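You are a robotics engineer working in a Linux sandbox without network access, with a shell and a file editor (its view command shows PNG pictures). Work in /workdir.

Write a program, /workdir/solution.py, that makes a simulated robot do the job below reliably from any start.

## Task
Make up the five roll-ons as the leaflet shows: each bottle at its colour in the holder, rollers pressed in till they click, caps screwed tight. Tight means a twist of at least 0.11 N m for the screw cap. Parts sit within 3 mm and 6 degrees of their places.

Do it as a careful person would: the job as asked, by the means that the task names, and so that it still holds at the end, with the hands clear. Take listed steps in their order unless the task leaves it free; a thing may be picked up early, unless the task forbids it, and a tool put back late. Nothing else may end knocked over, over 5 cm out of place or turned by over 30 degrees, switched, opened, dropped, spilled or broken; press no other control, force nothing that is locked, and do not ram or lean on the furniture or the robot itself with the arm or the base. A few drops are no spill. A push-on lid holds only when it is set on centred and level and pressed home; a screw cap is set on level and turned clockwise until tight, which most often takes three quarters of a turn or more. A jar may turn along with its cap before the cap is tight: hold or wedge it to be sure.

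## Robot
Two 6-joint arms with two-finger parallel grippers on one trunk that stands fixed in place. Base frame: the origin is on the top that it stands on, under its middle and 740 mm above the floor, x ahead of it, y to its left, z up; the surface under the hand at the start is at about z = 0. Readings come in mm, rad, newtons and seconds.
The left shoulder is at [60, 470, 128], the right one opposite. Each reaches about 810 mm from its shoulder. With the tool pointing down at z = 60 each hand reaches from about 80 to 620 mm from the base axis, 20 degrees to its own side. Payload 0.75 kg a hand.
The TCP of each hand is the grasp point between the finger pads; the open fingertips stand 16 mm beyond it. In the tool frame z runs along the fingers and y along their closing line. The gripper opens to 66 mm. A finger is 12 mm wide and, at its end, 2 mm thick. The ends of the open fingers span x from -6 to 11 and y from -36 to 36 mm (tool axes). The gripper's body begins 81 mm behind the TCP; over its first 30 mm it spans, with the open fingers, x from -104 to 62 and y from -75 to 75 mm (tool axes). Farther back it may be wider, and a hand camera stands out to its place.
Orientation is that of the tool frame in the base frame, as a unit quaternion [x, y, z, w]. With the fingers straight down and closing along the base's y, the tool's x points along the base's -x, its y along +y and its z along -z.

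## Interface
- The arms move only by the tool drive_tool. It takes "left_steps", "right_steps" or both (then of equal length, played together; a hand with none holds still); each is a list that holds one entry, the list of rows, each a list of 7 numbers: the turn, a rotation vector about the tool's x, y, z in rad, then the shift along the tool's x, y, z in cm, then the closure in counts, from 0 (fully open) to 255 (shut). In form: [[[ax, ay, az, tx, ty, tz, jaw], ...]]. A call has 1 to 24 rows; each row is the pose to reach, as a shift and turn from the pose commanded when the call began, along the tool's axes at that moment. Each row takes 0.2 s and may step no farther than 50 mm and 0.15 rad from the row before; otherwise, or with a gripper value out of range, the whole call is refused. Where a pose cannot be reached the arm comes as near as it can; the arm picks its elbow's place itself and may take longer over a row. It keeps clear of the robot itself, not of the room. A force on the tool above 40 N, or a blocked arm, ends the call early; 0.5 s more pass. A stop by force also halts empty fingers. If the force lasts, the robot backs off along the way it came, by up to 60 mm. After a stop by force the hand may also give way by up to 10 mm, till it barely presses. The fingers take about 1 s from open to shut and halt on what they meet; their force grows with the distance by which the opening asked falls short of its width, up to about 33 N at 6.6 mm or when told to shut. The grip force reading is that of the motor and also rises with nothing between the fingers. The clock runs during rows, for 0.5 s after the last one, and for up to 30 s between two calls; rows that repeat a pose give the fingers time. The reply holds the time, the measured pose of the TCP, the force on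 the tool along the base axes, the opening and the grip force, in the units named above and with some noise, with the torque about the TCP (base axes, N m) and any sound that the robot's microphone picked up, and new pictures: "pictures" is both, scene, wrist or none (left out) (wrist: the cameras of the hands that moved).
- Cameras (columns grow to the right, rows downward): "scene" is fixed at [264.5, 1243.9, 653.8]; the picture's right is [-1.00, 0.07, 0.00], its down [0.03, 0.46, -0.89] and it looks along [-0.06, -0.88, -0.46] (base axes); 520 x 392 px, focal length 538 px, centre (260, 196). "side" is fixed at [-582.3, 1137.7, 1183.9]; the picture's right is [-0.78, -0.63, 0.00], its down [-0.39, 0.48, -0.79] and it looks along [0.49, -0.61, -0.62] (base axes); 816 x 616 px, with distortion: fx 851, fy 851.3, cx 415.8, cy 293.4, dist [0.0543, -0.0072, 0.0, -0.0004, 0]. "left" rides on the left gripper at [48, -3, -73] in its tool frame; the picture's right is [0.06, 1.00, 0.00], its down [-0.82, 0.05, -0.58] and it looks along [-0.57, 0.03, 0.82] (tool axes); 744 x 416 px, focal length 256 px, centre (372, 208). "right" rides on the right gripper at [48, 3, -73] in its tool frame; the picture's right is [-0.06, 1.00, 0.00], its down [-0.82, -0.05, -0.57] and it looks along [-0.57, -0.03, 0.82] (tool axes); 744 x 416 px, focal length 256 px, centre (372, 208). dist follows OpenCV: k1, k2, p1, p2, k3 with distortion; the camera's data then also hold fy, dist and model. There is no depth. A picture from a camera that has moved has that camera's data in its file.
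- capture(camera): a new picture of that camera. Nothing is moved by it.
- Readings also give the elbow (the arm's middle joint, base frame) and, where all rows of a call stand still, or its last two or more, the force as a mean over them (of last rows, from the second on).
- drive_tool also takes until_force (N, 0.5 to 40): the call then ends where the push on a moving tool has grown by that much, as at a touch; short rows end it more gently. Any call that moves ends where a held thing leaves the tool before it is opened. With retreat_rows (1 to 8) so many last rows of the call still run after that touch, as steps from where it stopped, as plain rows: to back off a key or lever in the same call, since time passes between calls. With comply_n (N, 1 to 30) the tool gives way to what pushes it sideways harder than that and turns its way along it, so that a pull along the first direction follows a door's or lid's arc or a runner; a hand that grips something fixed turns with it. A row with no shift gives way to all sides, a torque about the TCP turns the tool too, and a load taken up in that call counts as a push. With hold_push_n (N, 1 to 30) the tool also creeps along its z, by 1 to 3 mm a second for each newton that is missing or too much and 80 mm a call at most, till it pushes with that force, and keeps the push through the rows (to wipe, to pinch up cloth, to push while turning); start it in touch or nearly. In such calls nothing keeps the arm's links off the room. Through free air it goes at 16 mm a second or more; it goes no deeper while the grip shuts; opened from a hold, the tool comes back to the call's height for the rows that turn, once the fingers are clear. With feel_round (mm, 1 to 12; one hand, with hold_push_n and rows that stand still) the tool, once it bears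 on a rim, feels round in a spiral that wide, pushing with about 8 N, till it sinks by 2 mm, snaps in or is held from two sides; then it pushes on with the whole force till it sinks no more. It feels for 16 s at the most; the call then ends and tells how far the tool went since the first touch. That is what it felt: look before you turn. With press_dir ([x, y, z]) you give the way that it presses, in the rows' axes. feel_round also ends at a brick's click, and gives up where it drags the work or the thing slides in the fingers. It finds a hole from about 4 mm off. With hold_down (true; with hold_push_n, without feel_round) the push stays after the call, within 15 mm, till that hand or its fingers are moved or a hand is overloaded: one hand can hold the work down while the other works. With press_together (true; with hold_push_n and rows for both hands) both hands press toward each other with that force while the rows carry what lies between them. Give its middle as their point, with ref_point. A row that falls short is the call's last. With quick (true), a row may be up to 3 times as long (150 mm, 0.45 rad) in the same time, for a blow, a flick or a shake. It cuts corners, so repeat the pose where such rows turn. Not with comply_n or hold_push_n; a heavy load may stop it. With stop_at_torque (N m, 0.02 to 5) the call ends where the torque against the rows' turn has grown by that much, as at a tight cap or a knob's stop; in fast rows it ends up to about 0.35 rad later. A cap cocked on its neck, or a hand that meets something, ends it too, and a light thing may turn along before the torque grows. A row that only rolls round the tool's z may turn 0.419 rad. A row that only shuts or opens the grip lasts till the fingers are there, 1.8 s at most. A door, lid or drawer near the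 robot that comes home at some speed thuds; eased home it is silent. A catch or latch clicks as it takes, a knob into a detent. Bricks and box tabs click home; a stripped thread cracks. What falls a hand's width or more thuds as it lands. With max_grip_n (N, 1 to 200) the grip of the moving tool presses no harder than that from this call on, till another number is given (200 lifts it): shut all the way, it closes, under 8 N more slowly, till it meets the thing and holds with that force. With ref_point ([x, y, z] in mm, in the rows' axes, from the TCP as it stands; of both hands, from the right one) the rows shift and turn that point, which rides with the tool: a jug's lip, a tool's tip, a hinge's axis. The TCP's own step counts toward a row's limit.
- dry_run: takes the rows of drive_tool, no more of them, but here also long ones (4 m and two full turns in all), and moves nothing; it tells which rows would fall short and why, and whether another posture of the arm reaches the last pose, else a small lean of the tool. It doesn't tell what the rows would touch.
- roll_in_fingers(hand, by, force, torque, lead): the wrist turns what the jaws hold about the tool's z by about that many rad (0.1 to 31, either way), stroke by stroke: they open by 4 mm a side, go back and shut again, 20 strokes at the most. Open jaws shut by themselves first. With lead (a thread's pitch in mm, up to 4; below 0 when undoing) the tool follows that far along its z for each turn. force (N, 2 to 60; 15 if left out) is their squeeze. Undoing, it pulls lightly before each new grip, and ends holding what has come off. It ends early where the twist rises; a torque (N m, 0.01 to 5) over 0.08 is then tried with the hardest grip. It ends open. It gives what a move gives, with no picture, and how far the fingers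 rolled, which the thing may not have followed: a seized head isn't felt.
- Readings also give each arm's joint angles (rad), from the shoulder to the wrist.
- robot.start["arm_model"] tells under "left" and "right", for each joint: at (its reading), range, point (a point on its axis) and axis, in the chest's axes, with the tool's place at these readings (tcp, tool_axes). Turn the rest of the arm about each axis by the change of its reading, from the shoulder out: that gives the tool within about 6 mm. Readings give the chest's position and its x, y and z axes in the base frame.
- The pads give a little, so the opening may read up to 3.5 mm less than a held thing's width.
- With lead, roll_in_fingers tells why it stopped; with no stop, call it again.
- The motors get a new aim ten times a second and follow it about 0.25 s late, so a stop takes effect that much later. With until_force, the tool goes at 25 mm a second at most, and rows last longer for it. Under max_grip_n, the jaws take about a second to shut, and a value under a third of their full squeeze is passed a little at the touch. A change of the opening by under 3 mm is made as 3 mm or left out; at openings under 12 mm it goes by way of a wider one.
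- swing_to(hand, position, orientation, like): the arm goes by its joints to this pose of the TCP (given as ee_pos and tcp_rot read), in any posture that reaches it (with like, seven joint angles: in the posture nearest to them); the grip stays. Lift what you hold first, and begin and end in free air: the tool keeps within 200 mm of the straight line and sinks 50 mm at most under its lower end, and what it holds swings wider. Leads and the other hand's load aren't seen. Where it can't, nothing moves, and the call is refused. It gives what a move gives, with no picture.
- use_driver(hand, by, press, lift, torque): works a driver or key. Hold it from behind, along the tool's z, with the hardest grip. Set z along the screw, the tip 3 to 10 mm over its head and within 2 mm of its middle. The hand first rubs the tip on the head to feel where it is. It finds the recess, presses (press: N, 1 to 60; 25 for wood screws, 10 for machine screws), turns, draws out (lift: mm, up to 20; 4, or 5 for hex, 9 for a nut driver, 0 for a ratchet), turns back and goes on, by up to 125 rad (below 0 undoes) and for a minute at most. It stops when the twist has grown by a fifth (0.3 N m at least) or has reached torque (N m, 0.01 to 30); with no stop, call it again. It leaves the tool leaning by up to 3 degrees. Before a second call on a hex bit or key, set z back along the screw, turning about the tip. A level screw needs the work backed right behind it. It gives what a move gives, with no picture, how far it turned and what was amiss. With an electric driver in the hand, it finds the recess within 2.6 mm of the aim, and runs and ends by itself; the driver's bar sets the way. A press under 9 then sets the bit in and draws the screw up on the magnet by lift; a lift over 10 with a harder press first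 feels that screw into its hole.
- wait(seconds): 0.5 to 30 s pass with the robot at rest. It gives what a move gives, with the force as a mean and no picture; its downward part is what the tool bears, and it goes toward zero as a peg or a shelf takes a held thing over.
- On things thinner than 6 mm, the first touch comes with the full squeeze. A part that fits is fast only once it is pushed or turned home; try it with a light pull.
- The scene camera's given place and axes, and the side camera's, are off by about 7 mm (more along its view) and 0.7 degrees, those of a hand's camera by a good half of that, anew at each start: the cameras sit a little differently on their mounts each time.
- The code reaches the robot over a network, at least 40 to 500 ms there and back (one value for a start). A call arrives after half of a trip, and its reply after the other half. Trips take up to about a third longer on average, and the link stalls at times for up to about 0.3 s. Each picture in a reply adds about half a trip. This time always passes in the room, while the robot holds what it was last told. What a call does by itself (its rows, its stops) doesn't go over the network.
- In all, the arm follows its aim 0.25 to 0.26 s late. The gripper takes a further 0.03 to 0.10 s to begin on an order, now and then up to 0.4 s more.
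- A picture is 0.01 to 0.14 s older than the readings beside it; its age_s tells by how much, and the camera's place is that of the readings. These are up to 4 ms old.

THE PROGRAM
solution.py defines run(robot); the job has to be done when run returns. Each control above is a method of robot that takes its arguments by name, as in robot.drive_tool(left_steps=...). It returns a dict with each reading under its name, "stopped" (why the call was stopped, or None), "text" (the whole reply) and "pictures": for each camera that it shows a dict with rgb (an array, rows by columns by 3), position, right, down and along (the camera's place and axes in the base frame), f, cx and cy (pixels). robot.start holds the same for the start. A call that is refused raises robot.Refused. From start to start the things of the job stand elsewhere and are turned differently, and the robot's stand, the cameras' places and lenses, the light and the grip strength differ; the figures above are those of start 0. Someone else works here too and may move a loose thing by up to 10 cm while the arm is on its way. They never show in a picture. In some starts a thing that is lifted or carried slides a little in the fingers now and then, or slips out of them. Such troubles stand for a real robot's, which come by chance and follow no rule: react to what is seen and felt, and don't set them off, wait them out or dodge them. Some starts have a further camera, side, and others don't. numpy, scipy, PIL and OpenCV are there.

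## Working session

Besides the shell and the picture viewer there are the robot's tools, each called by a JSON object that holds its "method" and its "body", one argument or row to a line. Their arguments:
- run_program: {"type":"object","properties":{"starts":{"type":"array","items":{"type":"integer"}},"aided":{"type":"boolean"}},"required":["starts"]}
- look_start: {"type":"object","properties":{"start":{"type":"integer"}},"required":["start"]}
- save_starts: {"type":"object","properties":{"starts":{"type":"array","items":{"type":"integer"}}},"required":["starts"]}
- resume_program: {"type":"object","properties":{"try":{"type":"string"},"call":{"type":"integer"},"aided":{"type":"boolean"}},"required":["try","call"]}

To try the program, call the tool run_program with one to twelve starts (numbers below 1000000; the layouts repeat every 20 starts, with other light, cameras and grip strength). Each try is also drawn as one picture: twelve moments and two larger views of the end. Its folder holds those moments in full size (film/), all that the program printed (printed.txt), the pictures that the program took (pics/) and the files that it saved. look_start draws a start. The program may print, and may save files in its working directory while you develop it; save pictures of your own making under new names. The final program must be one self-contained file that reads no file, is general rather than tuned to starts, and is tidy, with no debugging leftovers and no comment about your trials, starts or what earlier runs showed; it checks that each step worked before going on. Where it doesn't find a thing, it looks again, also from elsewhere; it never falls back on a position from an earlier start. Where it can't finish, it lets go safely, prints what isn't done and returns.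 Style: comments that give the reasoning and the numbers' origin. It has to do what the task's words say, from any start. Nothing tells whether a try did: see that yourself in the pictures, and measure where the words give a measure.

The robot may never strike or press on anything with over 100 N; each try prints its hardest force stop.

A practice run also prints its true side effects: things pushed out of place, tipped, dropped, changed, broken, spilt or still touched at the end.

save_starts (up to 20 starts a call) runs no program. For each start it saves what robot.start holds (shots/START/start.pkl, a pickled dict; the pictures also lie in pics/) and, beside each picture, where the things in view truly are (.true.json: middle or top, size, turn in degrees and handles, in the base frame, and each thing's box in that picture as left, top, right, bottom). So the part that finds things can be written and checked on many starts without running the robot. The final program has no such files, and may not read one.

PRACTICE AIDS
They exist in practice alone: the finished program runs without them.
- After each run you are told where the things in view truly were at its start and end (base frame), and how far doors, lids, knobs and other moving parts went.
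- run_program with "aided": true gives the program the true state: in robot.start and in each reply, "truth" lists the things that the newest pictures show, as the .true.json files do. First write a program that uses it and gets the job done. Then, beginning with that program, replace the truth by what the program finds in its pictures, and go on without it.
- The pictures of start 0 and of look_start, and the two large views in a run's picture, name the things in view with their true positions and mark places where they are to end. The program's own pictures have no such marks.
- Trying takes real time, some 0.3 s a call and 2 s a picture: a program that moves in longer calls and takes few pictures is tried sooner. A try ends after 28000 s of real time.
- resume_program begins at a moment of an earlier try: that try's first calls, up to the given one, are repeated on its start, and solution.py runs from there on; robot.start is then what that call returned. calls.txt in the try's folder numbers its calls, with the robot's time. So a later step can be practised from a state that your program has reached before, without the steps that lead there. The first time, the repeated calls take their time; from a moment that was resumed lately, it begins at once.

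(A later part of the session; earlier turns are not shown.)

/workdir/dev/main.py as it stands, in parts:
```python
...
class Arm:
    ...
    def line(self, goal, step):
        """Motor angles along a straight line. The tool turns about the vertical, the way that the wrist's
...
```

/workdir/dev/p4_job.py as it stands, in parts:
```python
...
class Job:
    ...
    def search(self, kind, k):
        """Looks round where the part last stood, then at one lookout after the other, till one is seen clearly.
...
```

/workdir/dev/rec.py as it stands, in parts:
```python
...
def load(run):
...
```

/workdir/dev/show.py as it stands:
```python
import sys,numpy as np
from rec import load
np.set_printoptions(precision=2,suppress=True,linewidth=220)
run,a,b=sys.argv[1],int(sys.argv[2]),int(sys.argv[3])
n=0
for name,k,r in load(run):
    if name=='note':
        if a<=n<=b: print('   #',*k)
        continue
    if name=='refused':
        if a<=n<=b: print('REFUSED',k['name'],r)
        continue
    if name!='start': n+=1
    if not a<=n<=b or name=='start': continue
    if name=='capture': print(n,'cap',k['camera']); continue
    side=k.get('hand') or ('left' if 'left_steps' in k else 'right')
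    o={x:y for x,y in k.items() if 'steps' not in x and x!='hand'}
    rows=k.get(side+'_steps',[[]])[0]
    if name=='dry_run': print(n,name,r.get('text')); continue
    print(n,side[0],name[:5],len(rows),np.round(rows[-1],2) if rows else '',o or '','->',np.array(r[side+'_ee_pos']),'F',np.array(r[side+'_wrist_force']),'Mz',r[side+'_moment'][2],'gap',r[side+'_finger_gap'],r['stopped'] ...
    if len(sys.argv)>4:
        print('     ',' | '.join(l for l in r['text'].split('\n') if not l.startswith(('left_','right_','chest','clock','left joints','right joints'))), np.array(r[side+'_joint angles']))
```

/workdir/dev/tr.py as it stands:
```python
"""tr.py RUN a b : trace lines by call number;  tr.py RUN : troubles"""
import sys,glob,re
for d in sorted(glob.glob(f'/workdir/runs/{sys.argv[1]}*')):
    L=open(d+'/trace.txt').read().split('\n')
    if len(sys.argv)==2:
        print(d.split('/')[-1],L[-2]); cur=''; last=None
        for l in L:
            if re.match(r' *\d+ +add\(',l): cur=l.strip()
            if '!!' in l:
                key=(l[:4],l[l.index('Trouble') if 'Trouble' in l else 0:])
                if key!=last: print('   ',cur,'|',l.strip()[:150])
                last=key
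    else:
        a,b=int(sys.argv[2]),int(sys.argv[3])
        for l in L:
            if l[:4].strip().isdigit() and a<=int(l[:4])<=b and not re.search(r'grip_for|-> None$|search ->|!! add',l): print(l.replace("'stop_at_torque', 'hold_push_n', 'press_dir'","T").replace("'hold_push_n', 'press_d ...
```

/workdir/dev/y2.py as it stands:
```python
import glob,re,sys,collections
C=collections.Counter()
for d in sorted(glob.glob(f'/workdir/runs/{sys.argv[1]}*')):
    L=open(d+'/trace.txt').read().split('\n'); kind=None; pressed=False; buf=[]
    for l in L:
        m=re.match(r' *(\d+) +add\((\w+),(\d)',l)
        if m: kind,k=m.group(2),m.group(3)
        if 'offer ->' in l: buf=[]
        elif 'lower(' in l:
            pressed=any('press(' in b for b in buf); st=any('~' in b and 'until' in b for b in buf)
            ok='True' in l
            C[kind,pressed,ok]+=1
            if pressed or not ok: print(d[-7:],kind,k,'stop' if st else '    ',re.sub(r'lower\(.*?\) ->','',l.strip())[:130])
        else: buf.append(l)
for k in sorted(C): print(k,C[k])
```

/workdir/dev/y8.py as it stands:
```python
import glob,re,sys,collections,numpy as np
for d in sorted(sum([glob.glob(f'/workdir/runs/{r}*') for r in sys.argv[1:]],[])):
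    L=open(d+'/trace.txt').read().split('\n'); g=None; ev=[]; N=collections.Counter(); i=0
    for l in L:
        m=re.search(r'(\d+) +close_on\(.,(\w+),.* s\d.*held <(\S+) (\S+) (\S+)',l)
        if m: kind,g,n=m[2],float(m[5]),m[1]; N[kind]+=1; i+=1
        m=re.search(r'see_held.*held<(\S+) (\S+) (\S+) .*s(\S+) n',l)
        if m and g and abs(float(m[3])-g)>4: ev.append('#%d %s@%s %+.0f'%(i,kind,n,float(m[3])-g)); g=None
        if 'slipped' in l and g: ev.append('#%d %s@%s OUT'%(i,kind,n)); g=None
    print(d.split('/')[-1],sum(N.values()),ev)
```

```bash
cd /workdir/dev; python tr.py 031; python y2.py 031; python y8.py 031; python tr.py 031_start58 505 580 200 | head -60
```

```text
031_start49 real 2568 cpu 24
031_start52 real 2558 cpu 24
031_start53 real 2645 cpu 24
031_start58 real 1467 cpu 18
    454 add(cap,0) | 522   !! screw Trouble('the cap slipped in the fingers')
    526 add(cap,0) | 542   !! screw Trouble('there is no room to turn the cap')
    546 add(cap,0) | 559   !! screw Trouble('there is no room to turn the cap')
    563 add(cap,0) | 577   !! screw Trouble('there is no room to turn the cap')
    581 add(cap,0) | 594   !! screw Trouble('there is no room to turn the cap')
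    598 add(cap,0) | 613   !! screw Trouble('there is no room to turn the cap')
031_start59 real 2655 cpu 28
    807 add(cap,3) | 907   !! inspect Trouble('a move was refused: row 1 steps farther than a row can; nothing moved')
031_start61 real 2860 cpu 27
031_start62 real 2861 cpu 27
    483 add(cap,0) | 543   !! screw Trouble('the cap slipped in the fingers')
    549 add(cap,0) | 575   !! screw Trouble('the cap stalls before it is down')
    582 add(cap,0) | 602   !! screw Trouble('the cap stalls before it is down')
031_start63 real 2389 cpu 22
031_start64 real 2337 cpu 23
031_start65 real 2526 cpu 26
031_start68 real 2883 cpu 27
031_start71 real 2505 cpu 23
    627 add(cap,2) | 661   !! take Trouble('the cap is no longer there')
    884 add(cap,4) | 1005   !! screw Trouble('the cap slipped in the fingers')
start53 cap 2      700   False foot [-0.9 -0.2 99.2] <265.3 43.5 134.4 y-55> F[ -4.5 -10.5  -2.4] gap28.0
start53 cap 2      711   False foot [  0.8   1.  102.2] <265.7 46.0 138.0 y-55> F[2.7 4.9 1.6] gap28.0
start59 roller 3      428   False foot [ 1.2 -0.8 73.5] <264.7 51.9 110.8 y-174> F[ -3.5 -11.1  -2.7] gap17.5
start59 cap 3      836   False foot [-1.2  0.6 85.1] <265.9 53.0 122.8 y-175> F[-2.  -6.9 -2.4] gap28.0
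start64 roller 3      398   False foot [ 0.2 -0.2 77. ] <239.1 56.5 115.9 y105> F[-3.1 -8.6 -0.8] gap17.5
start64 roller 4      446   False foot [-0.2 -1.3 78.8] <183.4 41.4 115.8 y105> F[-2.7 -5.3 -2.1] gap17.5
start71 roller 1      265   False foot [-0.5  0.5 79.4] <290.6 28.6 115.8 y-128> F[ -3.3 -10.8  -2.7] gap17.4
start71 roller 2      312   False foot [ 0.2  0.6 80.2] <244.6 62.8 117.3 y52> F[ -4.4 -10.6  -2.9] gap17.4
('bottle', False, True) 60
('cap', False, False) 3
('cap', False, True) 56
('roller', False, False) 5
('roller', False, True) 60
031_start49 24 []
031_start52 23 []
031_start53 20 []
031_start58 19 ['#1 bottle@39 +4', '#14 cap@468 OUT']
031_start59 22 []
031_start61 25 []
031_start62 25 ['#14 cap@497 OUT']
031_start63 21 []
031_start64 21 ['#4 bottle@140 +5']
031_start65 24 []
031_start68 25 []
031_start71 22 ['#21 cap@934 OUT']
 507   close_on(R,cap,<278.3 15.1 71.9 y0>) -> gap 27.3 held <-0.6 0.0 28.3 y180>
 508      ~ [T] <280.1 15.1 98.7 y-120> F[ 0.9 -2.3  3. ] gap27.3   q5 0.10
 509      ~ [T] <279.7 15.7 97.2 y90> F[1.6 1.  7.9] gap27.3   q5 2.73
 511   let_go(R) -> <279.3 14.1 97.0 y90> F[-1.3 -2.   0.7] gap43.0  
 520   close_on(R,cap,<278.3 15.1 69.8 y0>) -> gap 28.0 held <2.9 0.0 28.2 y180>
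 521      ~ [T] <279.4 14.9 96.2 y-112> F[-0.8 -0.5  4.9] gap27.3   q5 -0.03
 522      ~ [T] <263.3 15.7 95.6 y178> F[1.  3.9 1.6] gap0.0 stopped in row 12 (right hand): the held thing left the tool; the commanded pose is now the mea  q5 1.21
 522   !! screw Trouble('the cap slipped in the fingers')
 522 clear_hands()
 526  find_holder_again(L) -> <224.9 117.3 0.0 y121>
 526 add(cap,0)
 527  grab(R,cap,<279.8 14.9 69.0 y121>,-0.00,3.68,0)
 539   close_on(R,cap,<278.6 14.5 67.8 y121 s0.94 n170>) -> gap 27.3 held <-2.2 0.0 30.0 y-180>
 539  screw(R,0,<279.8 14.9 8.0 y121>,-0.00)
 540      ~ [T] <281.2 15.4 97.6 y23> F[3.8 7.4 3.7] gap27.6 stopped in row 3 (right hand): the torque grew by the amount asked; the commanded pose is now t  q5 -2.40
 542   let_go(R) -> <280.1 12.5 98.8 y24> F[-1.1 -4.5 -0.9] gap42.7  
 542   !! screw Trouble('there is no room to turn the cap')
 542 clear_hands()
 546  find_holder_again(L) -> <224.9 117.3 0.0 y121>
 546 add(cap,0)
 547  grab(R,cap,<279.8 14.9 69.0 y121>,-0.00,3.68,0)
 556   close_on(R,cap,<278.8 14.9 69.0 y121 s0.96 n179>) -> gap 27.3 held <-0.6 0.0 24.8 y-180>
 556  screw(R,0,<279.8 14.9 8.0 y121>,-0.00)
 557      ~ [T] <282.1 16.0 93.8 y23> F[3.3 6.9 3.5] gap27.6 stopped in row 3 (right hand): the torque grew by the amount asked; the commanded pose is now t  q5 -2.40
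 559   let_go(R) -> <280.8 14.4 94.0 y24> F[-1.1 -2.9 -0.6] gap42.7  
 559   !! screw Trouble('there is no room to turn the cap')
 559 clear_hands()
 563  find_holder_again(L) -> <224.9 117.3 0.0 y121>
 563 add(cap,0)
 564  grab(R,cap,<279.8 14.9 68.9 y121>,-0.00,3.68,0)
 575   close_on(R,cap,<278.9 13.5 67.7 y121 s0.97 n175>) -> gap 27.3 held <-0.1 0.0 28.6 y-180>
 575  screw(R,0,<279.8 14.9 8.0 y121>,-0.00)
 576      ~ [T] <278.5 14.4 95.8 y23> F[1.8 4.8 1.6] gap28.0 stopped in row 3 (right hand): the torque grew by the amount asked; the commanded pose is now t  q5 -2.39
 577   let_go(R) -> <278.7 14.9 95.9 y23> F[0.5 1.3 0.5] gap43.0  
 577   !! screw Trouble('there is no room to turn the cap')
 577 clear_hands()
```

```bash
cd /workdir/dev; python show.py 031_start58 508 523 v | grep -v '^   #' | cut -c1-250 | sed 's/press_dir.*\]}/}/'; python show.py 031_start62 540 543 v | cut -c1-250| sed 's/press_dir.*\]}/}/'; python show.py 031_start71 1002 1005 v | cut -c1-250| sed 's/press_dir.*\]}/}/'
```

```text
508 r drive 22 [  0.    -0.     2.75  -0.     0.     0.   255.  ] {'stop_at_torque': 0.17, 'hold_push_n': 4, '} -> [279.8  17.   96.4] F [ 0.9 -2.3  3. ] Mz 0.07 gap 27.3  
       [1.14 0.65 0.   1.03 0.02 1.42 0.1 ]
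509 r drive 21 [  0.01   0.01   2.63   0.09   0.13  -0.6  255.  ] {'stop_at_torque': 0.17, 'hold_push_n': 4, '} -> [279.4  17.6  94.9] F [1.6 1.  7.9] Mz 0.06 gap 27.3  
       [1.14 0.66 0.   1.03 0.03 1.42 2.72]
510 r drive 1 [  0.    -0.    -0.     0.02  -0.01  -0.66 255.  ]  -> [278.7  16.4  94.9] F [-1.6 -5.8 -0.6] Mz 0.05 gap 27.3  
       [1.14 0.66 0.   1.03 0.02 1.43 2.73]
511 r drive 2 [ 0.  0.  0.  0.  0.  0. 90.]  -> [279.   16.   94.7] F [-1.3 -2.   0.7] Mz 0.02 gap 43.0  
       [1.14 0.66 0.   1.03 0.02 1.43 2.73]
512 r drive 22 [ 0.03  0.01 -2.76  0.09 -0.14  0.23 90.  ]  -> [274.5  17.7  91.7] F [-1.1 -4.2  0.3] Mz -0.03 gap 43.0  
       [ 1.14  0.68  0.    0.99  0.04  1.47 -0.01]
513 r drive 22 [ 0.01  0.01 -2.76 -0.16 -0.15 -0.   90.  ]  -> [276.5  18.9  91.3] F [-1.7 -2.   0.1] Mz -0.02 gap 43.0  
       [ 1.15  0.68  0.    0.99  0.03  1.46 -2.77]
514 r drive 1 [-0.    0.01  0.02  0.09  0.61 -0.51 90.  ]  -> [276.5  19.2  90.5] F [1.2 3.5 0.2] Mz 0.05 gap 43.0  
       [ 1.15  0.68  0.    1.    0.03  1.46 -2.78]
515 r drive 1 [-0.    0.    0.01 -0.07  0.26 -0.49 90.  ]  -> [278.4  16.4  91.1] F [4.3 7.9 0.2] Mz 0.05 gap 43.0  
       [ 1.14  0.68  0.    1.    0.02  1.46 -2.77]
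516 r drive 1 [ 0.01  0.01  0.    0.   -0.11 -0.43 90.  ]  -> [278.4  15.8  95.5] F [4.  8.3 0.8] Mz 0.05 gap 43.0  
       [ 1.14  0.67  0.    1.01  0.02  1.45 -2.77]
517 r drive 1 [-0.   -0.01  0.    0.05 -0.1   0.52 90.  ]  -> [276.8  15.2  96.9] F [-2.8 -4.6 -1.7] Mz 0.07 gap 43.0  
       [ 1.14  0.67  0.    1.01  0.03  1.46 -2.77]
518 r drive 1 [-0.    0.01  0.    0.23 -0.01  0.15 90.  ]  -> [279.1  19.6  99.3] F [1.  2.5 1.5] Mz 0.04 gap 43.0  
       [ 1.14  0.67  0.    1.    0.02  1.45 -2.77]
519 r drive 1 [-0.01 -0.02  0.   -0.42  0.19  0.6  90.  ]  -> [277.6  15.9  96. ] F [-2.   0.6  0. ] Mz 0.03 gap 43.0  
       [ 1.14  0.67  0.    1.01  0.02  1.46 -2.77]
520 r drive 2 [  0.   0.   0.   0.   0.   0. 255.]  -> [276.9  14.4  95.6] F [-2.  -3.5  1.6] Mz 0.01 gap 28.0  
       [ 1.14  0.67  0.    1.01  0.02  1.46 -2.77]
521 r drive 22 [ -0.    -0.     2.75  -0.     0.     0.   255.  ] {'stop_at_torque': 0.17, 'hold_push_n': 4, '} -> [279.1  16.8  93.8] F [-0.8 -0.5  4.9] Mz 0.23 gap 27.3  
       [ 1.14  0.67  0.    1.02  0.02  1.44 -0.03]
522 r drive 22 [  0.02   0.     2.76   0.3    0.01  -0.06 255.  ] {'stop_at_torque': 0.17, 'hold_push_n': 4, '} -> [262.9  17.6  93.3] F [1.  3.9 1.6] Mz -0.09 gap 0.0 stop
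      stopped in row 12 (right hand): the held thing left the tool; the commanded pose is now the measured one [1.16 0.67 0.   1.02 0.04 1.47 1.21]
523 r drive 3 [  0.01   0.    -0.01   0.28   0.    -7.86 255.  ]  -> [261.9  17.1 174.9] F [-3.4 -8.  -2.4] Mz 0.0 gap 0.0  
       [1.16 0.68 0.   0.73 0.04 1.75 1.21]
540 r drive 1 [ 0.    0.    0.01  0.14  0.4  -0.33 90.  ]  -> [286.7  -3.6  99.3] F [ 3.3  6.6 -0.2] Mz 0.0 gap 43.2  
       [ 1.12  0.59  0.    1.13  0.01  1.39 -2.68]
541 r drive 2 [  0.   0.   0.   0.   0.   0. 255.]  -> [286.   -3.6  99.6] F [ 2.   3.7 -0.1] Mz -0.03 gap 27.8  
       [ 1.12  0.59  0.    1.13  0.01  1.39 -2.68]
542 r drive 22 [  0.     0.     2.75   0.    -0.    -0.   255.  ] {'stop_at_torque': 0.17, 'hold_push_n': 4, '} -> [287.2  -1.9  98.1] F [0.1 1.5 6.9] Mz 0.2 gap 27.8  
       [1.11 0.58 0.   1.16 0.01 1.35 0.06]
543 r drive 22 [  0.02   0.     2.76   0.14  -0.    -0.62 255.  ] {'stop_at_torque': 0.17, 'hold_push_n': 4, '} -> [269.2   2.9  98.4] F [-1.   0.5 -0.3] Mz -0.05 gap 0.0 
      stopped in row 11 (right hand): the held thing left the tool; the commanded pose is now the measured one [1.15 0.58 0.   1.15 0.03 1.38 1.26]
1002 l drive 1 [ 0.01  0.01  0.02  0.31  0.21 -0.4  90.  ]  -> [154.3 133.8  96.3] F [ 0.4 -0.9 -2.3] Mz 0.0 gap 42.4  
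       [1.28 0.06 0.   1.96 0.02 1.12 2.85]
1003 l drive 1 [-0.01 -0.01  0.    0.03  0.05  0.44 90.  ]  -> [154.6 132.   97.9] F [-1.2  3.5 -1.1] Mz 0.01 gap 42.4  
       [1.28 0.06 0.   1.95 0.02 1.12 2.85]
1004 l drive 2 [  0.   0.   0.   0.   0.   0. 255.]  -> [154.6 131.8  97.6] F [-1.4  4.3  1.3] Mz 0.01 gap 27.9  
       [1.28 0.06 0.   1.95 0.02 1.12 2.85]
1005 l drive 22 [  0.    -0.     2.75  -0.     0.     0.   255.  ] {'stop_at_torque': 0.17, 'hold_push_n': 4, '} -> [142.9 124.5  97.7] F [-1.1 -1.2  0. ] Mz -0.07 gap 0.0 s
      stopped in row 11 (left hand): the held thing left the tool; the commanded pose is now the measured one [1.31 0.06 0.   1.94 0.04 1.11 1.76]
```

```bash
cd /workdir/dev; cat > y9.py <<'E'
import sys,glob,os,re,numpy as np
from rec import load
for d in sorted(glob.glob(f'/workdir/runs/{sys.argv[1]}*')):
    n=0; line=''; prev=None
    for name,k,r in load(os.path.basename(d)):
        if name=='note':
            if k[0]=='state' and line: print(d[-2:],line[-int(sys.argv[2]):]); line=''
            continue
        if name in('start','refused'): continue
        n+=1
        if name=='capture': continue
        side='left' if 'left_steps' in k else 'right'; Mz=r[side+'_moment'][2]
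        if 'stop_at_torque' in k:
            m=re.search(r'row (\d+)',r['stopped'] or ''); rows=len(k[side+'_steps'][0])
            line+=('' if prev=='T' else ' |%.2f g%.0f:'%(Mz0,r[side+'_grasp_force']))+' %s%s(%.2f)'%((m[1]+('!' if 'torque' in r['stopped'] else 'X')+'/') if m else '',rows,Mz); prev='T'
        else: prev=None
        Mz0=Mz
    if line: print(d[-2:],line[-int(sys.argv[2]):])
E
python y9.py 031 105; grep -h "screw ->" ../runs/031*/trace.txt | awk '{print $NF}' | sort -n | tr '\n' ' '
```

```text
49 0.03 g34: 22(0.06) 22(0.10) |0.03 g33: 22(0.07) 22(0.04) |0.03 g33: 21!/22(-0.08) |0.09 g33: 3!/22(-0.05)
49 0.00 g33: 22(0.07) 22(0.05) |-0.07 g34: 22(0.09) 22(0.07) |0.05 g33: 22!/22(-0.08) |0.05 g33: 3!/22(0.00)
49 0.03 g33: 22(0.07) 22(0.06) |0.04 g33: 22(0.06) 22(0.05) |-0.02 g32: 22!/22(-0.09) |0.05 g33: 2!/22(0.00)
49 2(0.07) 22(0.05) |-0.04 g32: 22(0.07) 22(0.09) |-0.02 g33: 22(0.25) 5!/22(-0.01) |-0.06 g32: 3!/22(-0.07)
49 : 22(0.02) 22(0.05) |0.02 g33: 22(0.08) 22(0.09) |0.04 g33: 22(0.25) 4!/22(-0.07) |0.08 g33: 3!/22(-0.08)
52 22(0.11) 22(0.08) |0.05 g33: 22(0.05) 22(0.08) |-0.01 g33: 22(0.06) 22!/22(-0.01) |0.02 g33: 3!/22(-0.01)
52  22(0.04) 22(0.11) |0.02 g33: 22(0.07) 22(0.08) |0.03 g34: 22(0.06) 16!/22(-0.07) |0.02 g33: 3!/22(-0.08)
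52  g33: 22(0.03) 22(0.02) |0.00 g33: 22(0.07) 22(0.06) |0.05 g33: 22(0.10) 22(0.19) |0.06 g33: 3!/22(-0.05)
52 .06 g33: 22(0.10) 22(0.09) |-0.03 g33: 22(0.05) 22(0.05) |0.00 g33: 20!/22(-0.04) |0.06 g33: 3!/22(-0.06)
52 0.06 g33: 22(0.09) 22(0.06) |0.02 g33: 22(0.07) 22(0.08) |0.10 g33: 22!/22(-0.05) |0.08 g33: 3!/22(-0.07)
53  g24: 12(0.07) |0.08 g24: 12(0.13) |-0.04 g24: 12(0.07) |0.02 g24: 12!/13(-0.07) |-0.02 g24: 3!/13(-0.06)
53 22(0.10) 22(0.12) |0.05 g24: 22(0.03) 22(0.06) |-0.04 g24: 22(0.07) 13!/22(-0.06) |0.04 g24: 3!/22(-0.08)
53 22(0.09) 22(0.06) |0.04 g24: 22(0.05) 22(0.10) |-0.05 g24: 22(0.07) 13!/22(-0.03) |0.03 g24: 3!/22(-0.06)
53  g24: 22(0.12) 22(0.13) |0.02 g24: 22(0.08) 22(0.09) |0.04 g24: 22(0.11) 22(0.38) |0.05 g24: 4!/22(-0.07)
53 g24: 22(0.06) 22(0.09) |-0.04 g24: 22(0.10) 22(0.09) |0.05 g24: 22(0.09) 22(0.18) |0.09 g24: 3!/22(-0.06)
58 .03) 21(0.07) |0.06 g26: 22(0.08) 22(0.04) |0.06 g26: 22(0.07) 21(0.06) |0.01 g26: 22(0.23) 12X/22(-0.09)
58  |0.04 g26: 3!/22(-0.08)
58  |0.00 g26: 3!/22(-0.07)
58  |0.00 g26: 3!/22(-0.04)
58  |-0.06 g26: 3!/22(-0.09)
58  |-0.03 g26: 3!/22(-0.07)
59  22(0.04) 21(0.11) |0.04 g23: 22(0.08) 22(0.05) |0.07 g22: 22(0.10) 13!/22(-0.07) |0.00 g22: 3!/22(-0.03)
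59  22(0.13) 22(0.03) |0.08 g22: 22(0.12) 22(0.11) |0.03 g22: 22(0.07) 15!/22(-0.03) |0.09 g22: 4!/22(-0.05)
59 22(0.06) 22(0.09) |0.06 g22: 22(0.10) 22(0.09) |0.05 g22: 22(0.07) 11!/22(-0.02) |-0.06 g22: 3!/22(-0.06)
59 0.00 g22: 22(0.05) 22(0.05) |0.04 g22: 22(0.07) 22(0.06) |0.01 g22: 7!/22(-0.06) |-0.04 g21: 3!/22(-0.04)
59  |-0.01 g22: 4!/14(-0.04) |0.03 g22: 3!/22(-0.09)
59 .04 g22: 22(0.09) 22(0.10) |0.02 g22: 22(0.07) 22(0.09) |0.05 g22: 10!/22(-0.03) |-0.01 g22: 3!/22(-0.12)
61  g33: 22(0.12) 22(0.07) |0.04 g33: 22(0.09) 22(0.11) |0.07 g33: 22(0.07) 22(0.19) |0.05 g33: 3!/22(-0.06)
61 g33: 22(0.10) 22(0.11) |-0.04 g32: 22(0.06) 22(0.07) |0.06 g33: 22(0.09) 22(0.27) |0.03 g33: 4!/22(-0.05)
61 g33: 22(0.10) 22(0.13) |-0.05 g34: 22(0.09) 22(0.05) |-0.07 g33: 22(0.08) 22(0.36) |0.03 g33: 3!/22(0.00)
61 22(0.08) 22(0.11) |0.05 g33: 22(0.06) 22(0.10) |-0.07 g34: 22(0.14) 22!/22(-0.04) |0.01 g33: 3!/22(-0.08)
61 .06 g33: 12(0.12) |-0.02 g33: 12(0.12) |-0.03 g33: 12(0.13) |-0.05 g33: 13(0.11) |-0.07 g33: 5!/13(-0.01)
62 6) 18(0.07) |0.04 g34: 22(0.09) 22(0.04) |-0.02 g33: 22(0.09) 22(0.10) |-0.03 g33: 22(0.20) 11X/22(-0.05)
62  |-0.04 g33: 3!/22(-0.04) |0.05 g33: 3!/22(-0.01)
62  |-0.03 g33: 4!/22(-0.04) |0.05 g33: 3!/22(-0.05)
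62  |0.04 g33: 4!/22(-0.04) |0.02 g34: 4!/22(-0.03)
62 22(0.10) 22(0.09) |0.05 g33: 22(0.08) 22(0.07) |0.03 g33: 22(0.09) 12!/22(-0.08) |-0.04 g33: 3!/22(-0.07)
62  22(0.04) 22(0.08) |0.06 g33: 22(0.05) 22(0.09) |0.02 g33: 22(0.08) 11!/22(-0.01) |0.07 g33: 3!/22(-0.09)
62 22(0.07) 22(0.09) |0.05 g33: 22(0.07) 22(0.10) |-0.01 g33: 22(0.09) 13!/22(-0.07) |0.05 g33: 3!/22(-0.04)
62 22(0.08) 22(0.11) |0.07 g33: 22(0.07) 22(0.09) |-0.03 g33: 22(0.05) 14!/22(-0.09) |0.04 g33: 3!/22(-0.04)
63  22(0.08) 22(0.15) |0.00 g33: 22(0.04) 22(0.10) |0.08 g33: 22(0.08) 11!/22(-0.07) |0.03 g34: 3!/22(-0.06)
63 22(0.09) 22(0.13) |0.04 g33: 22(0.05) 22(0.04) |-0.05 g32: 22(0.09) 13!/22(-0.10) |0.00 g33: 3!/22(-0.06)
63 33: 22(0.14) 22(0.09) |-0.01 g33: 22(0.07) 22(0.07) |-0.04 g33: 22(0.05) 22(0.09) |0.09 g33: 5!/22(-0.07)
63 g33: 22(0.11) 22(0.06) |0.00 g32: 22(0.08) 22(0.08) |-0.05 g33: 22(0.06) 22(0.07) |0.04 g33: 6!/22(-0.05)
63 g33: 22(0.14) 22(0.07) |0.04 g33: 22(0.09) 22(0.08) |0.04 g32: 22(0.11) 22(0.23) |-0.05 g33: 4!/22(-0.08)
64  g33: 22(0.06) 22(0.08) |0.05 g33: 22(0.09) 21(0.07) |0.05 g33: 22(0.07) 22(0.22) |0.05 g33: 3!/22(-0.01)
64 g34: 22(0.07) 22(0.07) |0.05 g33: 22(0.10) 22(0.10) |-0.01 g33: 22(0.04) 22(0.23) |0.04 g33: 3!/22(-0.03)
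64  22(0.10) 22(0.09) |0.02 g33: 22(0.05) 22(0.08) |-0.03 g33: 22(0.06) 22!/22(-0.05) |0.00 g33: 3!/22(0.00)
64  22(0.09) 22(0.09) |0.01 g33: 22(0.09) 22(0.07) |0.06 g33: 22(0.13) 16!/22(-0.07) |0.06 g33: 3!/22(-0.08)
64 22(0.05) 22(0.07) |0.06 g32: 22(0.09) 22(0.08) |0.01 g32: 22(0.12) 17!/22(-0.06) |-0.02 g33: 3!/22(-0.05)
65  22(0.09) 22(0.10) |0.00 g29: 22(0.09) 22(0.09) |0.03 g29: 22(0.14) 19!/22(-0.09) |0.03 g29: 3!/22(-0.03)
65 22(0.07) 22(0.13) |0.03 g29: 22(0.09) 22(0.11) |0.01 g29: 22(0.10) 18!/22(-0.06) |-0.09 g29: 3!/22(-0.05)
65  22(0.10) 22(0.07) |0.02 g28: 22(0.11) 22(0.09) |0.00 g30: 22(0.11) 17!/22(-0.03) |0.01 g29: 3!/22(-0.04)
65  22(0.09) 22(0.08) |0.03 g29: 22(0.11) 22(0.05) |0.04 g29: 22(0.08) 16!/22(-0.07) |0.05 g29: 3!/22(-0.05)
65 -0.10 g29: 8(0.11) |-0.07 g29: 8(0.09) |-0.02 g29: 9(0.10) |-0.02 g29: 7!/9(-0.06) |0.03 g29: 3!/9(-0.08)
68 -0.03 g33: 10(0.11) |-0.05 g33: 10(0.12) |0.06 g33: 10(0.10) |-0.07 g34: 10(0.23) |0.05 g33: 3!/10(-0.04)
68  g33: 10(0.13) |-0.03 g32: 10(0.12) |0.04 g33: 11(0.12) |-0.01 g33: 11!/11(-0.09) |0.09 g33: 3!/11(-0.10)
68  22(0.10) 22(0.07) |0.01 g33: 22(0.10) 22(0.05) |0.08 g34: 22(0.07) 16!/22(-0.06) |0.02 g33: 3!/22(-0.05)
68 22(0.10) 22(0.12) |-0.04 g33: 22(0.05) 22(0.12) |0.04 g33: 22(0.10) 18!/22(-0.05) |0.05 g32: 3!/22(-0.07)
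68 22(0.07) 22(0.08) |0.08 g34: 22(0.05) 22(0.09) |-0.10 g33: 22(0.12) 18!/22(-0.02) |0.04 g33: 3!/22(-0.07)
71 22(0.06) 22(0.07) |0.04 g25: 22(0.06) 22(0.12) |-0.03 g25: 22(0.06) 22!/22(-0.07) |0.06 g26: 3!/22(-0.07)
71  22(0.08) 22(0.08) |-0.06 g25: 22(0.07) 22(0.05) |0.00 g25: 22(0.09) 22!/22(-0.03) |0.04 g25: 3!/22(0.00)
71 0.05 g25: 22(0.07) 22(0.08) |0.04 g25: 22(0.11) 22(0.07) |0.01 g25: 9!/22(-0.04) |-0.07 g25: 3!/22(-0.04)
71 .01 g25: 22(0.07) 22(0.08) |-0.01 g25: 22(0.11) 22(0.06) |0.06 g25: 9!/22(-0.08) |-0.02 g25: 3!/22(-0.03)
71 ) |-0.05 g25: 22(0.06) 22(0.08) |-0.02 g25: 7!/22(-0.06) |0.05 g25: 8!/22(-0.06) |0.01 g20: 11X/22(-0.07)
71  |-0.04 g25: 4!/15(-0.04) |0.02 g25: 4!/22(-0.08)
16.9 19.0 19.0 19.0 19.0 19.0 19.0 19.0 19.0 19.0 19.1 19.1 19.1 19.1 19.1 19.1 19.1 19.1 19.1 19.1 19.1 19.1 19.1 19.1 19.1 19.1 19.1 19.1 19.1 19.1 19.1 19.1 19.1 19.1 19.1 19.2 19.2 19.2 19.2 19.2 19.2 19.2 19.2 19.4 19.4 19.4 19.4 19.4 19.4 19.4 19.4 19.6 19.6 19.6 19.8 20.5 
```

```bash
cd /workdir/dev; python show.py 031_start53 690 712 v | grep -v '^   #\|^       \[ *-\?[0-9.]* *, ' | cut -c1-150 | paste - - | cut -c1-230; python show.py 031_start59 903 908 v | cut -c1-250| sed 's/press_dir.*\]}/}/'
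```

```text
690 r drive 10 [ -0.01  -0.03  -0.64 -29.13   8.46   1.12 255.  ]  -> [264.9  56.8 175.4] F [-1.6 -4.5 -1.2] Mz -0.06 gap 28.0  	       [ 1.2   0.91  0.    0.29  0.01  1.88 -1.  ]
691 cap right	692 r drive 2 [ -0.02   0.01  -0.     0.04   0.42   2.25 255.  ] {'until_force': 15} -> [263.1  56.8 141.9] F [ 4.  10.1  0.7] Mz -0.05 gap 28.0  
       [ 1.2   0.86  0.    0.5   0.01  1.76 -1.  ]	693 cap right
694 r drive 1 [  0.01  -0.01   0.02   0.39  -0.25   0.08 255.  ]  -> [261.3  56.8 141.6] F [ 2.5  7.3 -0.1] Mz 0.05 gap 28.0  	       [ 1.2   0.83  0.    0.57  0.02  1.71 -1.  ]
695 cap right	696 r drive 1 [  0.     0.     0.01   0.15  -0.02   0.59 255.  ]  -> [262.5  56.8 135.6] F [ 4.8 12.7  2.1] Mz 0.1 gap 28.0  
       [ 1.2   0.82  0.    0.6   0.02  1.68 -1.  ]	697 r drive 1 [  0.     0.    -0.01  -0.36   0.35   0.25 255.  ]  -> [263.   55.5 131.8] F [ 4.2 11.9  0.6] Mz 0.02 gap 28.0  
       [ 1.2   0.81  0.    0.62  0.01  1.67 -1.  ]	698 r drive 1 [  0.    -0.01  -0.01  -0.08   0.03   0.25 255.  ]  -> [261.9  55.8 129.9] F [2.7 8.6 1.3] Mz -0.02 gap 28.0  
       [ 1.2   0.79  0.    0.67  0.01  1.64 -1.  ]	699 r drive 1 [ -0.01   0.     0.01   0.45  -0.3    0.48 255.  ]  -> [261.   55.  132.8] F [-0.8 -2.9 -1.3] Mz -0.05 gap 28.0  
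       [ 1.2   0.79  0.    0.66  0.02  1.65 -1.  ]	700 r drive 1 [ -0.     0.01   0.     0.04  -0.13   0.26 255.  ]  -> [261.7  55.2 134.9] F [ -4.5 -10.5  -2.4] Mz -0.05 gap 28.0  
       [ 1.2   0.79  0.    0.65  0.01  1.65 -1.  ]	701 r drive 2 [  0.02  -0.01  -0.    -0.14  -0.17  -4.07 255.  ]  -> [263.   54.8 176.5] F [-3.4 -7.5 -2.1] Mz -0.01 gap 28.0  
       [ 1.2   0.84  0.    0.41  0.01  1.81 -1.  ]	702 cap right
703 r drive 2 [ -0.03   0.01  -0.01  -0.47   0.38   2.63 255.  ]  -> [261.3  58.5 151.5] F [-1.6 -5.3 -1.1] Mz 0.01 gap 28.0  	       [ 1.2   0.86  0.    0.46  0.01  1.78 -1.  ]
704 cap right	705 r drive 1 [  0.    -0.     0.01   0.53  -0.19   0.75 255.  ]  -> [261.3  58.  129.5] F [ 4.2 11.8  3. ] Mz -0.05 gap 28.0  
       [ 1.2   0.86  0.    0.55  0.01  1.72 -1.  ]	706 cap right
707 r drive 1 [  0.02  -0.01   0.01   0.16   0.03  -0.67 255.  ]  -> [261.7  55.8 135.5] F [3.2 9.7 1.6] Mz 0.01 gap 28.0  	       [ 1.2   0.8   0.    0.63  0.01  1.67 -1.  ]
708 r drive 1 [ -0.01   0.     0.    -0.02  -0.06   0.4  255.  ]  -> [262.7  54.8 139.6] F [-3.8 -6.3 -2.1] Mz 0.03 gap 28.0  	       [ 1.2   0.8   0.    0.62  0.01  1.68 -1.  ]
709 r drive 1 [ -0.    -0.    -0.01  -0.57   0.24   0.14 255.  ]  -> [262.1  56.  144. ] F [-3.1 -9.9 -2.2] Mz 0.02 gap 28.0  	       [ 1.2   0.8   0.    0.6   0.02  1.69 -0.99]
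710 r drive 1 [ -0.01   0.01  -0.01  -0.01   0.     0.26 255.  ]  -> [262.2  55.8 140.8] F [ -2.8 -10.5  -2.8] Mz -0.02 gap 28.0  	       [ 1.2   0.82  0.    0.58  0.01  1.7  -0.99]
711 r drive 1 [  0.01  -0.01  -0.    -0.     0.06  -0.29 255.  ]  -> [262.1  57.7 138.4] F [2.7 4.9 1.6] Mz 0.03 gap 28.0  	       [ 1.2   0.83  0.    0.58  0.01  1.7  -0.99]
712 r drive 2 [  0.02  -0.01   0.     0.37  -0.31  -3.19 255.  ]  -> [261.3  55.5 175.4] F [-3.6 -8.9 -2.1] Mz -0.05 gap 28.0  	       [ 1.2   0.84  0.    0.43  0.01  1.81 -1.  ]
903 r drive 1 [  0.     0.    -0.    -0.01   0.01  -0.46 255.  ]  -> [263.9  51.   95.3] F [-0.2  2.5 -0.8] Mz -0.05 gap 27.3  
       [ 1.2   0.83  0.    0.71 -0.02  1.61 -2.73]
904 r drive 2 [ 0.  0.  0.  0.  0.  0. 90.]  -> [263.6  50.3  95.5] F [ 1.   1.1 -0.4] Mz -0.06 gap 42.3  
       [ 1.2   0.83  0.    0.71 -0.02  1.61 -2.73]
905 r drive 3 [-0.   -0.    0.   -0.05  0.1  -3.68 90.  ]  -> [262.7  48.6 139.3] F [ -3.3 -10.1  -3.2] Mz -0.02 gap 42.3  
       [ 1.21  0.85  0.    0.53 -0.02  1.77 -2.73]
906 r drive 2 [ 0.03  0.07  0.   -0.12  0.14 -4.2  90.  ]  -> [262.4  47.2 165.4] F [ 1.8  3.3 -2.1] Mz -0.01 gap 42.3  
       [ 1.21  0.81  0.    0.52 -0.02  1.78 -2.73]
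907 r drive 22 [-0.27 -0.02  2.43 -1.99  0.67  3.59 90.  ]  -> [253.6  31.5 132.4] F [-1.1 -2.1  0.9] Mz 0.02 gap 42.3  
      right hand out of reach, approached as far as the arm can: row 11 (row 11: the arm is stretched; short by 2.0 mm and 0.052 rad) [ 1.22  1.02  0.    0.23 -0.05  2.06 -1.65]
REFUSED drive_tool row 1 steps farther than a row can; nothing moved
908 r drive 2 [ 0.12  0.01  0.    0.16  0.73 -3.99 90.  ]  -> [254.9  33.4 165.8] F [ 3.4 11.5  1.4] Mz 0.04 gap 42.3  
       [ 1.22  0.82  0.    0.49 -0.05  1.89 -1.64]
```

```bash
cd /workdir/dev; cat > y10.py <<'E'
import sys,glob,os,re,numpy as np
from rec import load
for d in sorted(glob.glob(f'/workdir/runs/{sys.argv[1]}*')):
    n=0; last={}; ev=[]
    for name,k,r in load(os.path.basename(d)):
        if name in('note','start','refused'): continue
        n+=1
        if name!='capture': continue
        for t in r.get('truth') or []:
            if 'holder' in t['name'] or 'tray' in t['name'] or 'cap' in t['name'] and t['foot_top_z'][0]==4:
                key=t['name'] if 'screw' not in t['name'] else min([q for q in last if q[0]=='c' and np.hypot(*(last[q][0]-t['centre'][:2]))<15]+['c%d'%len(last)],key=len)
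                p=np.array(t['centre'][:2])
                if key in last and np.hypot(*(p-last[key][0]))>1.5: ev.append('%s %d-%d %s'%(key[:9],last[key][1],n,p-last[key][0]))
                last[key]=p,n
    print(d[-2:],ev)
E
python y10.py 031; python tr.py 031_start71 640 668 | cut -c1-200
```

```text
49 ['c1 213-218 [-1. -2.]', 'c3 213-218 [-1. -2.]', 'c4 213-218 [-2. -1.]', 'c5 213-218 [-2. -2.]', 'c5 297-302 [-2.  0.]', 'c1 435-440 [-3. -1.]', 'c2 435-440 [-2.  0.]', 'c3 435-440 [-2. -1.]']
52 ['c4 211-216 [2. 0.]', 'c5 211-216 [2. 0.]', 'c1 263-267 [-3. -2.]', 'c2 263-267 [-3. -2.]', 'c3 263-267 [-2. -1.]', 'c4 263-267 [-3. -2.]', 'c5 263-267 [-2. -2.]', 'c3 436-441 [-1. -2.]', 'c5 436-441 [ 0. -2.]']
53 ['c1 300-304 [-2. -1.]']
58 ['c1 251-255 [-2. -2.]', 'c3 251-255 [-2. -1.]', 'c4 251-255 [-2. -1.]', 'c5 251-255 [-2. -1.]', 'c1 355-360 [-3. -2.]', 'c2 355-360 [-2. -2.]', 'c3 355-360 [-1. -2.]', 'c4 410-415 [-1. -2.]', 'c5 410-415 [-1. -2.]']
59 ['c5 237-242 [-2. -1.]', 'c1 296-301 [-1. -2.]', 'c2 296-301 [-1. -2.]', 'c3 296-301 [-1. -2.]', 'c4 296-301 [-1. -2.]', 'c5 296-301 [-1. -2.]', 'c1 413-418 [-2. -1.]', 'c2 413-418 [-2. -1.]', 'c3 413-418 [-2. -1.]']
61 ['c1 442-447 [-2. -1.]']
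62 []
63 []
64 ['c1 332-337 [-1. -2.]', 'c3 332-337 [-2. -1.]', 'c4 332-337 [-2. -1.]', 'c5 332-337 [-2. -1.]']
65 ['c1 288-293 [-1. -2.]', 'c2 288-293 [-1. -2.]', 'c3 288-293 [-1. -2.]', 'c4 288-293 [-2. -2.]', 'c5 288-293 [-2. -2.]', 'c1 346-351 [-2. -1.]', 'c2 346-351 [-2. -1.]', 'c3 346-351 [-2. -1.]', 'c1 467-471 [-2. -3.]', 'c2 467-471 [-2. -3.]', 'c3 467-471 [-2. -3.]', 'c4 467-471 [-1. -3.]', 'c5 467-471 [-1. -3.]']
68 ['c4 232-236 [-2. -1.]', 'c5 232-236 [-2. -1.]']
71 ['c5 214-218 [-2. -1.]', 'c1 412-420 [-2. -1.]']
 647    close_on(R,cap,<380.1 -170.4 5.7 y0 s0.88 n162>) -> gap 27.8 held <0.7 0.0 28.1 y180>
 647  set_down(R,<210.0 -15.0 0.0 y90>)
 651   see_held(R) -> <209.9 -10.5 40.0 y90 t1> held<0.2 0.1 28.9 y180 s0.95 n117>
 654   let_go(R) -> <210.8 -12.2 27.6 y-90> F[0.5 2.4 1.4] gap42.8  
 655  set_down -> <211.0 -11.3 -0.0 y90>
 655  take(L,cap,2,<211.0 -11.3 -0.0 y90>,-0.00)
 661   spot(cap) -> []
 661   !! take Trouble('the cap is no longer there')
 661 clear_hands()
 665  find_holder_again(L) -> <248.6 68.4 0.0 y142>
 665 add(cap,2)
 665  search(cap,2)
 667   spot(cap) -> [<151.6 3.5 -1.6 y-0 s0.94 n73>]
```

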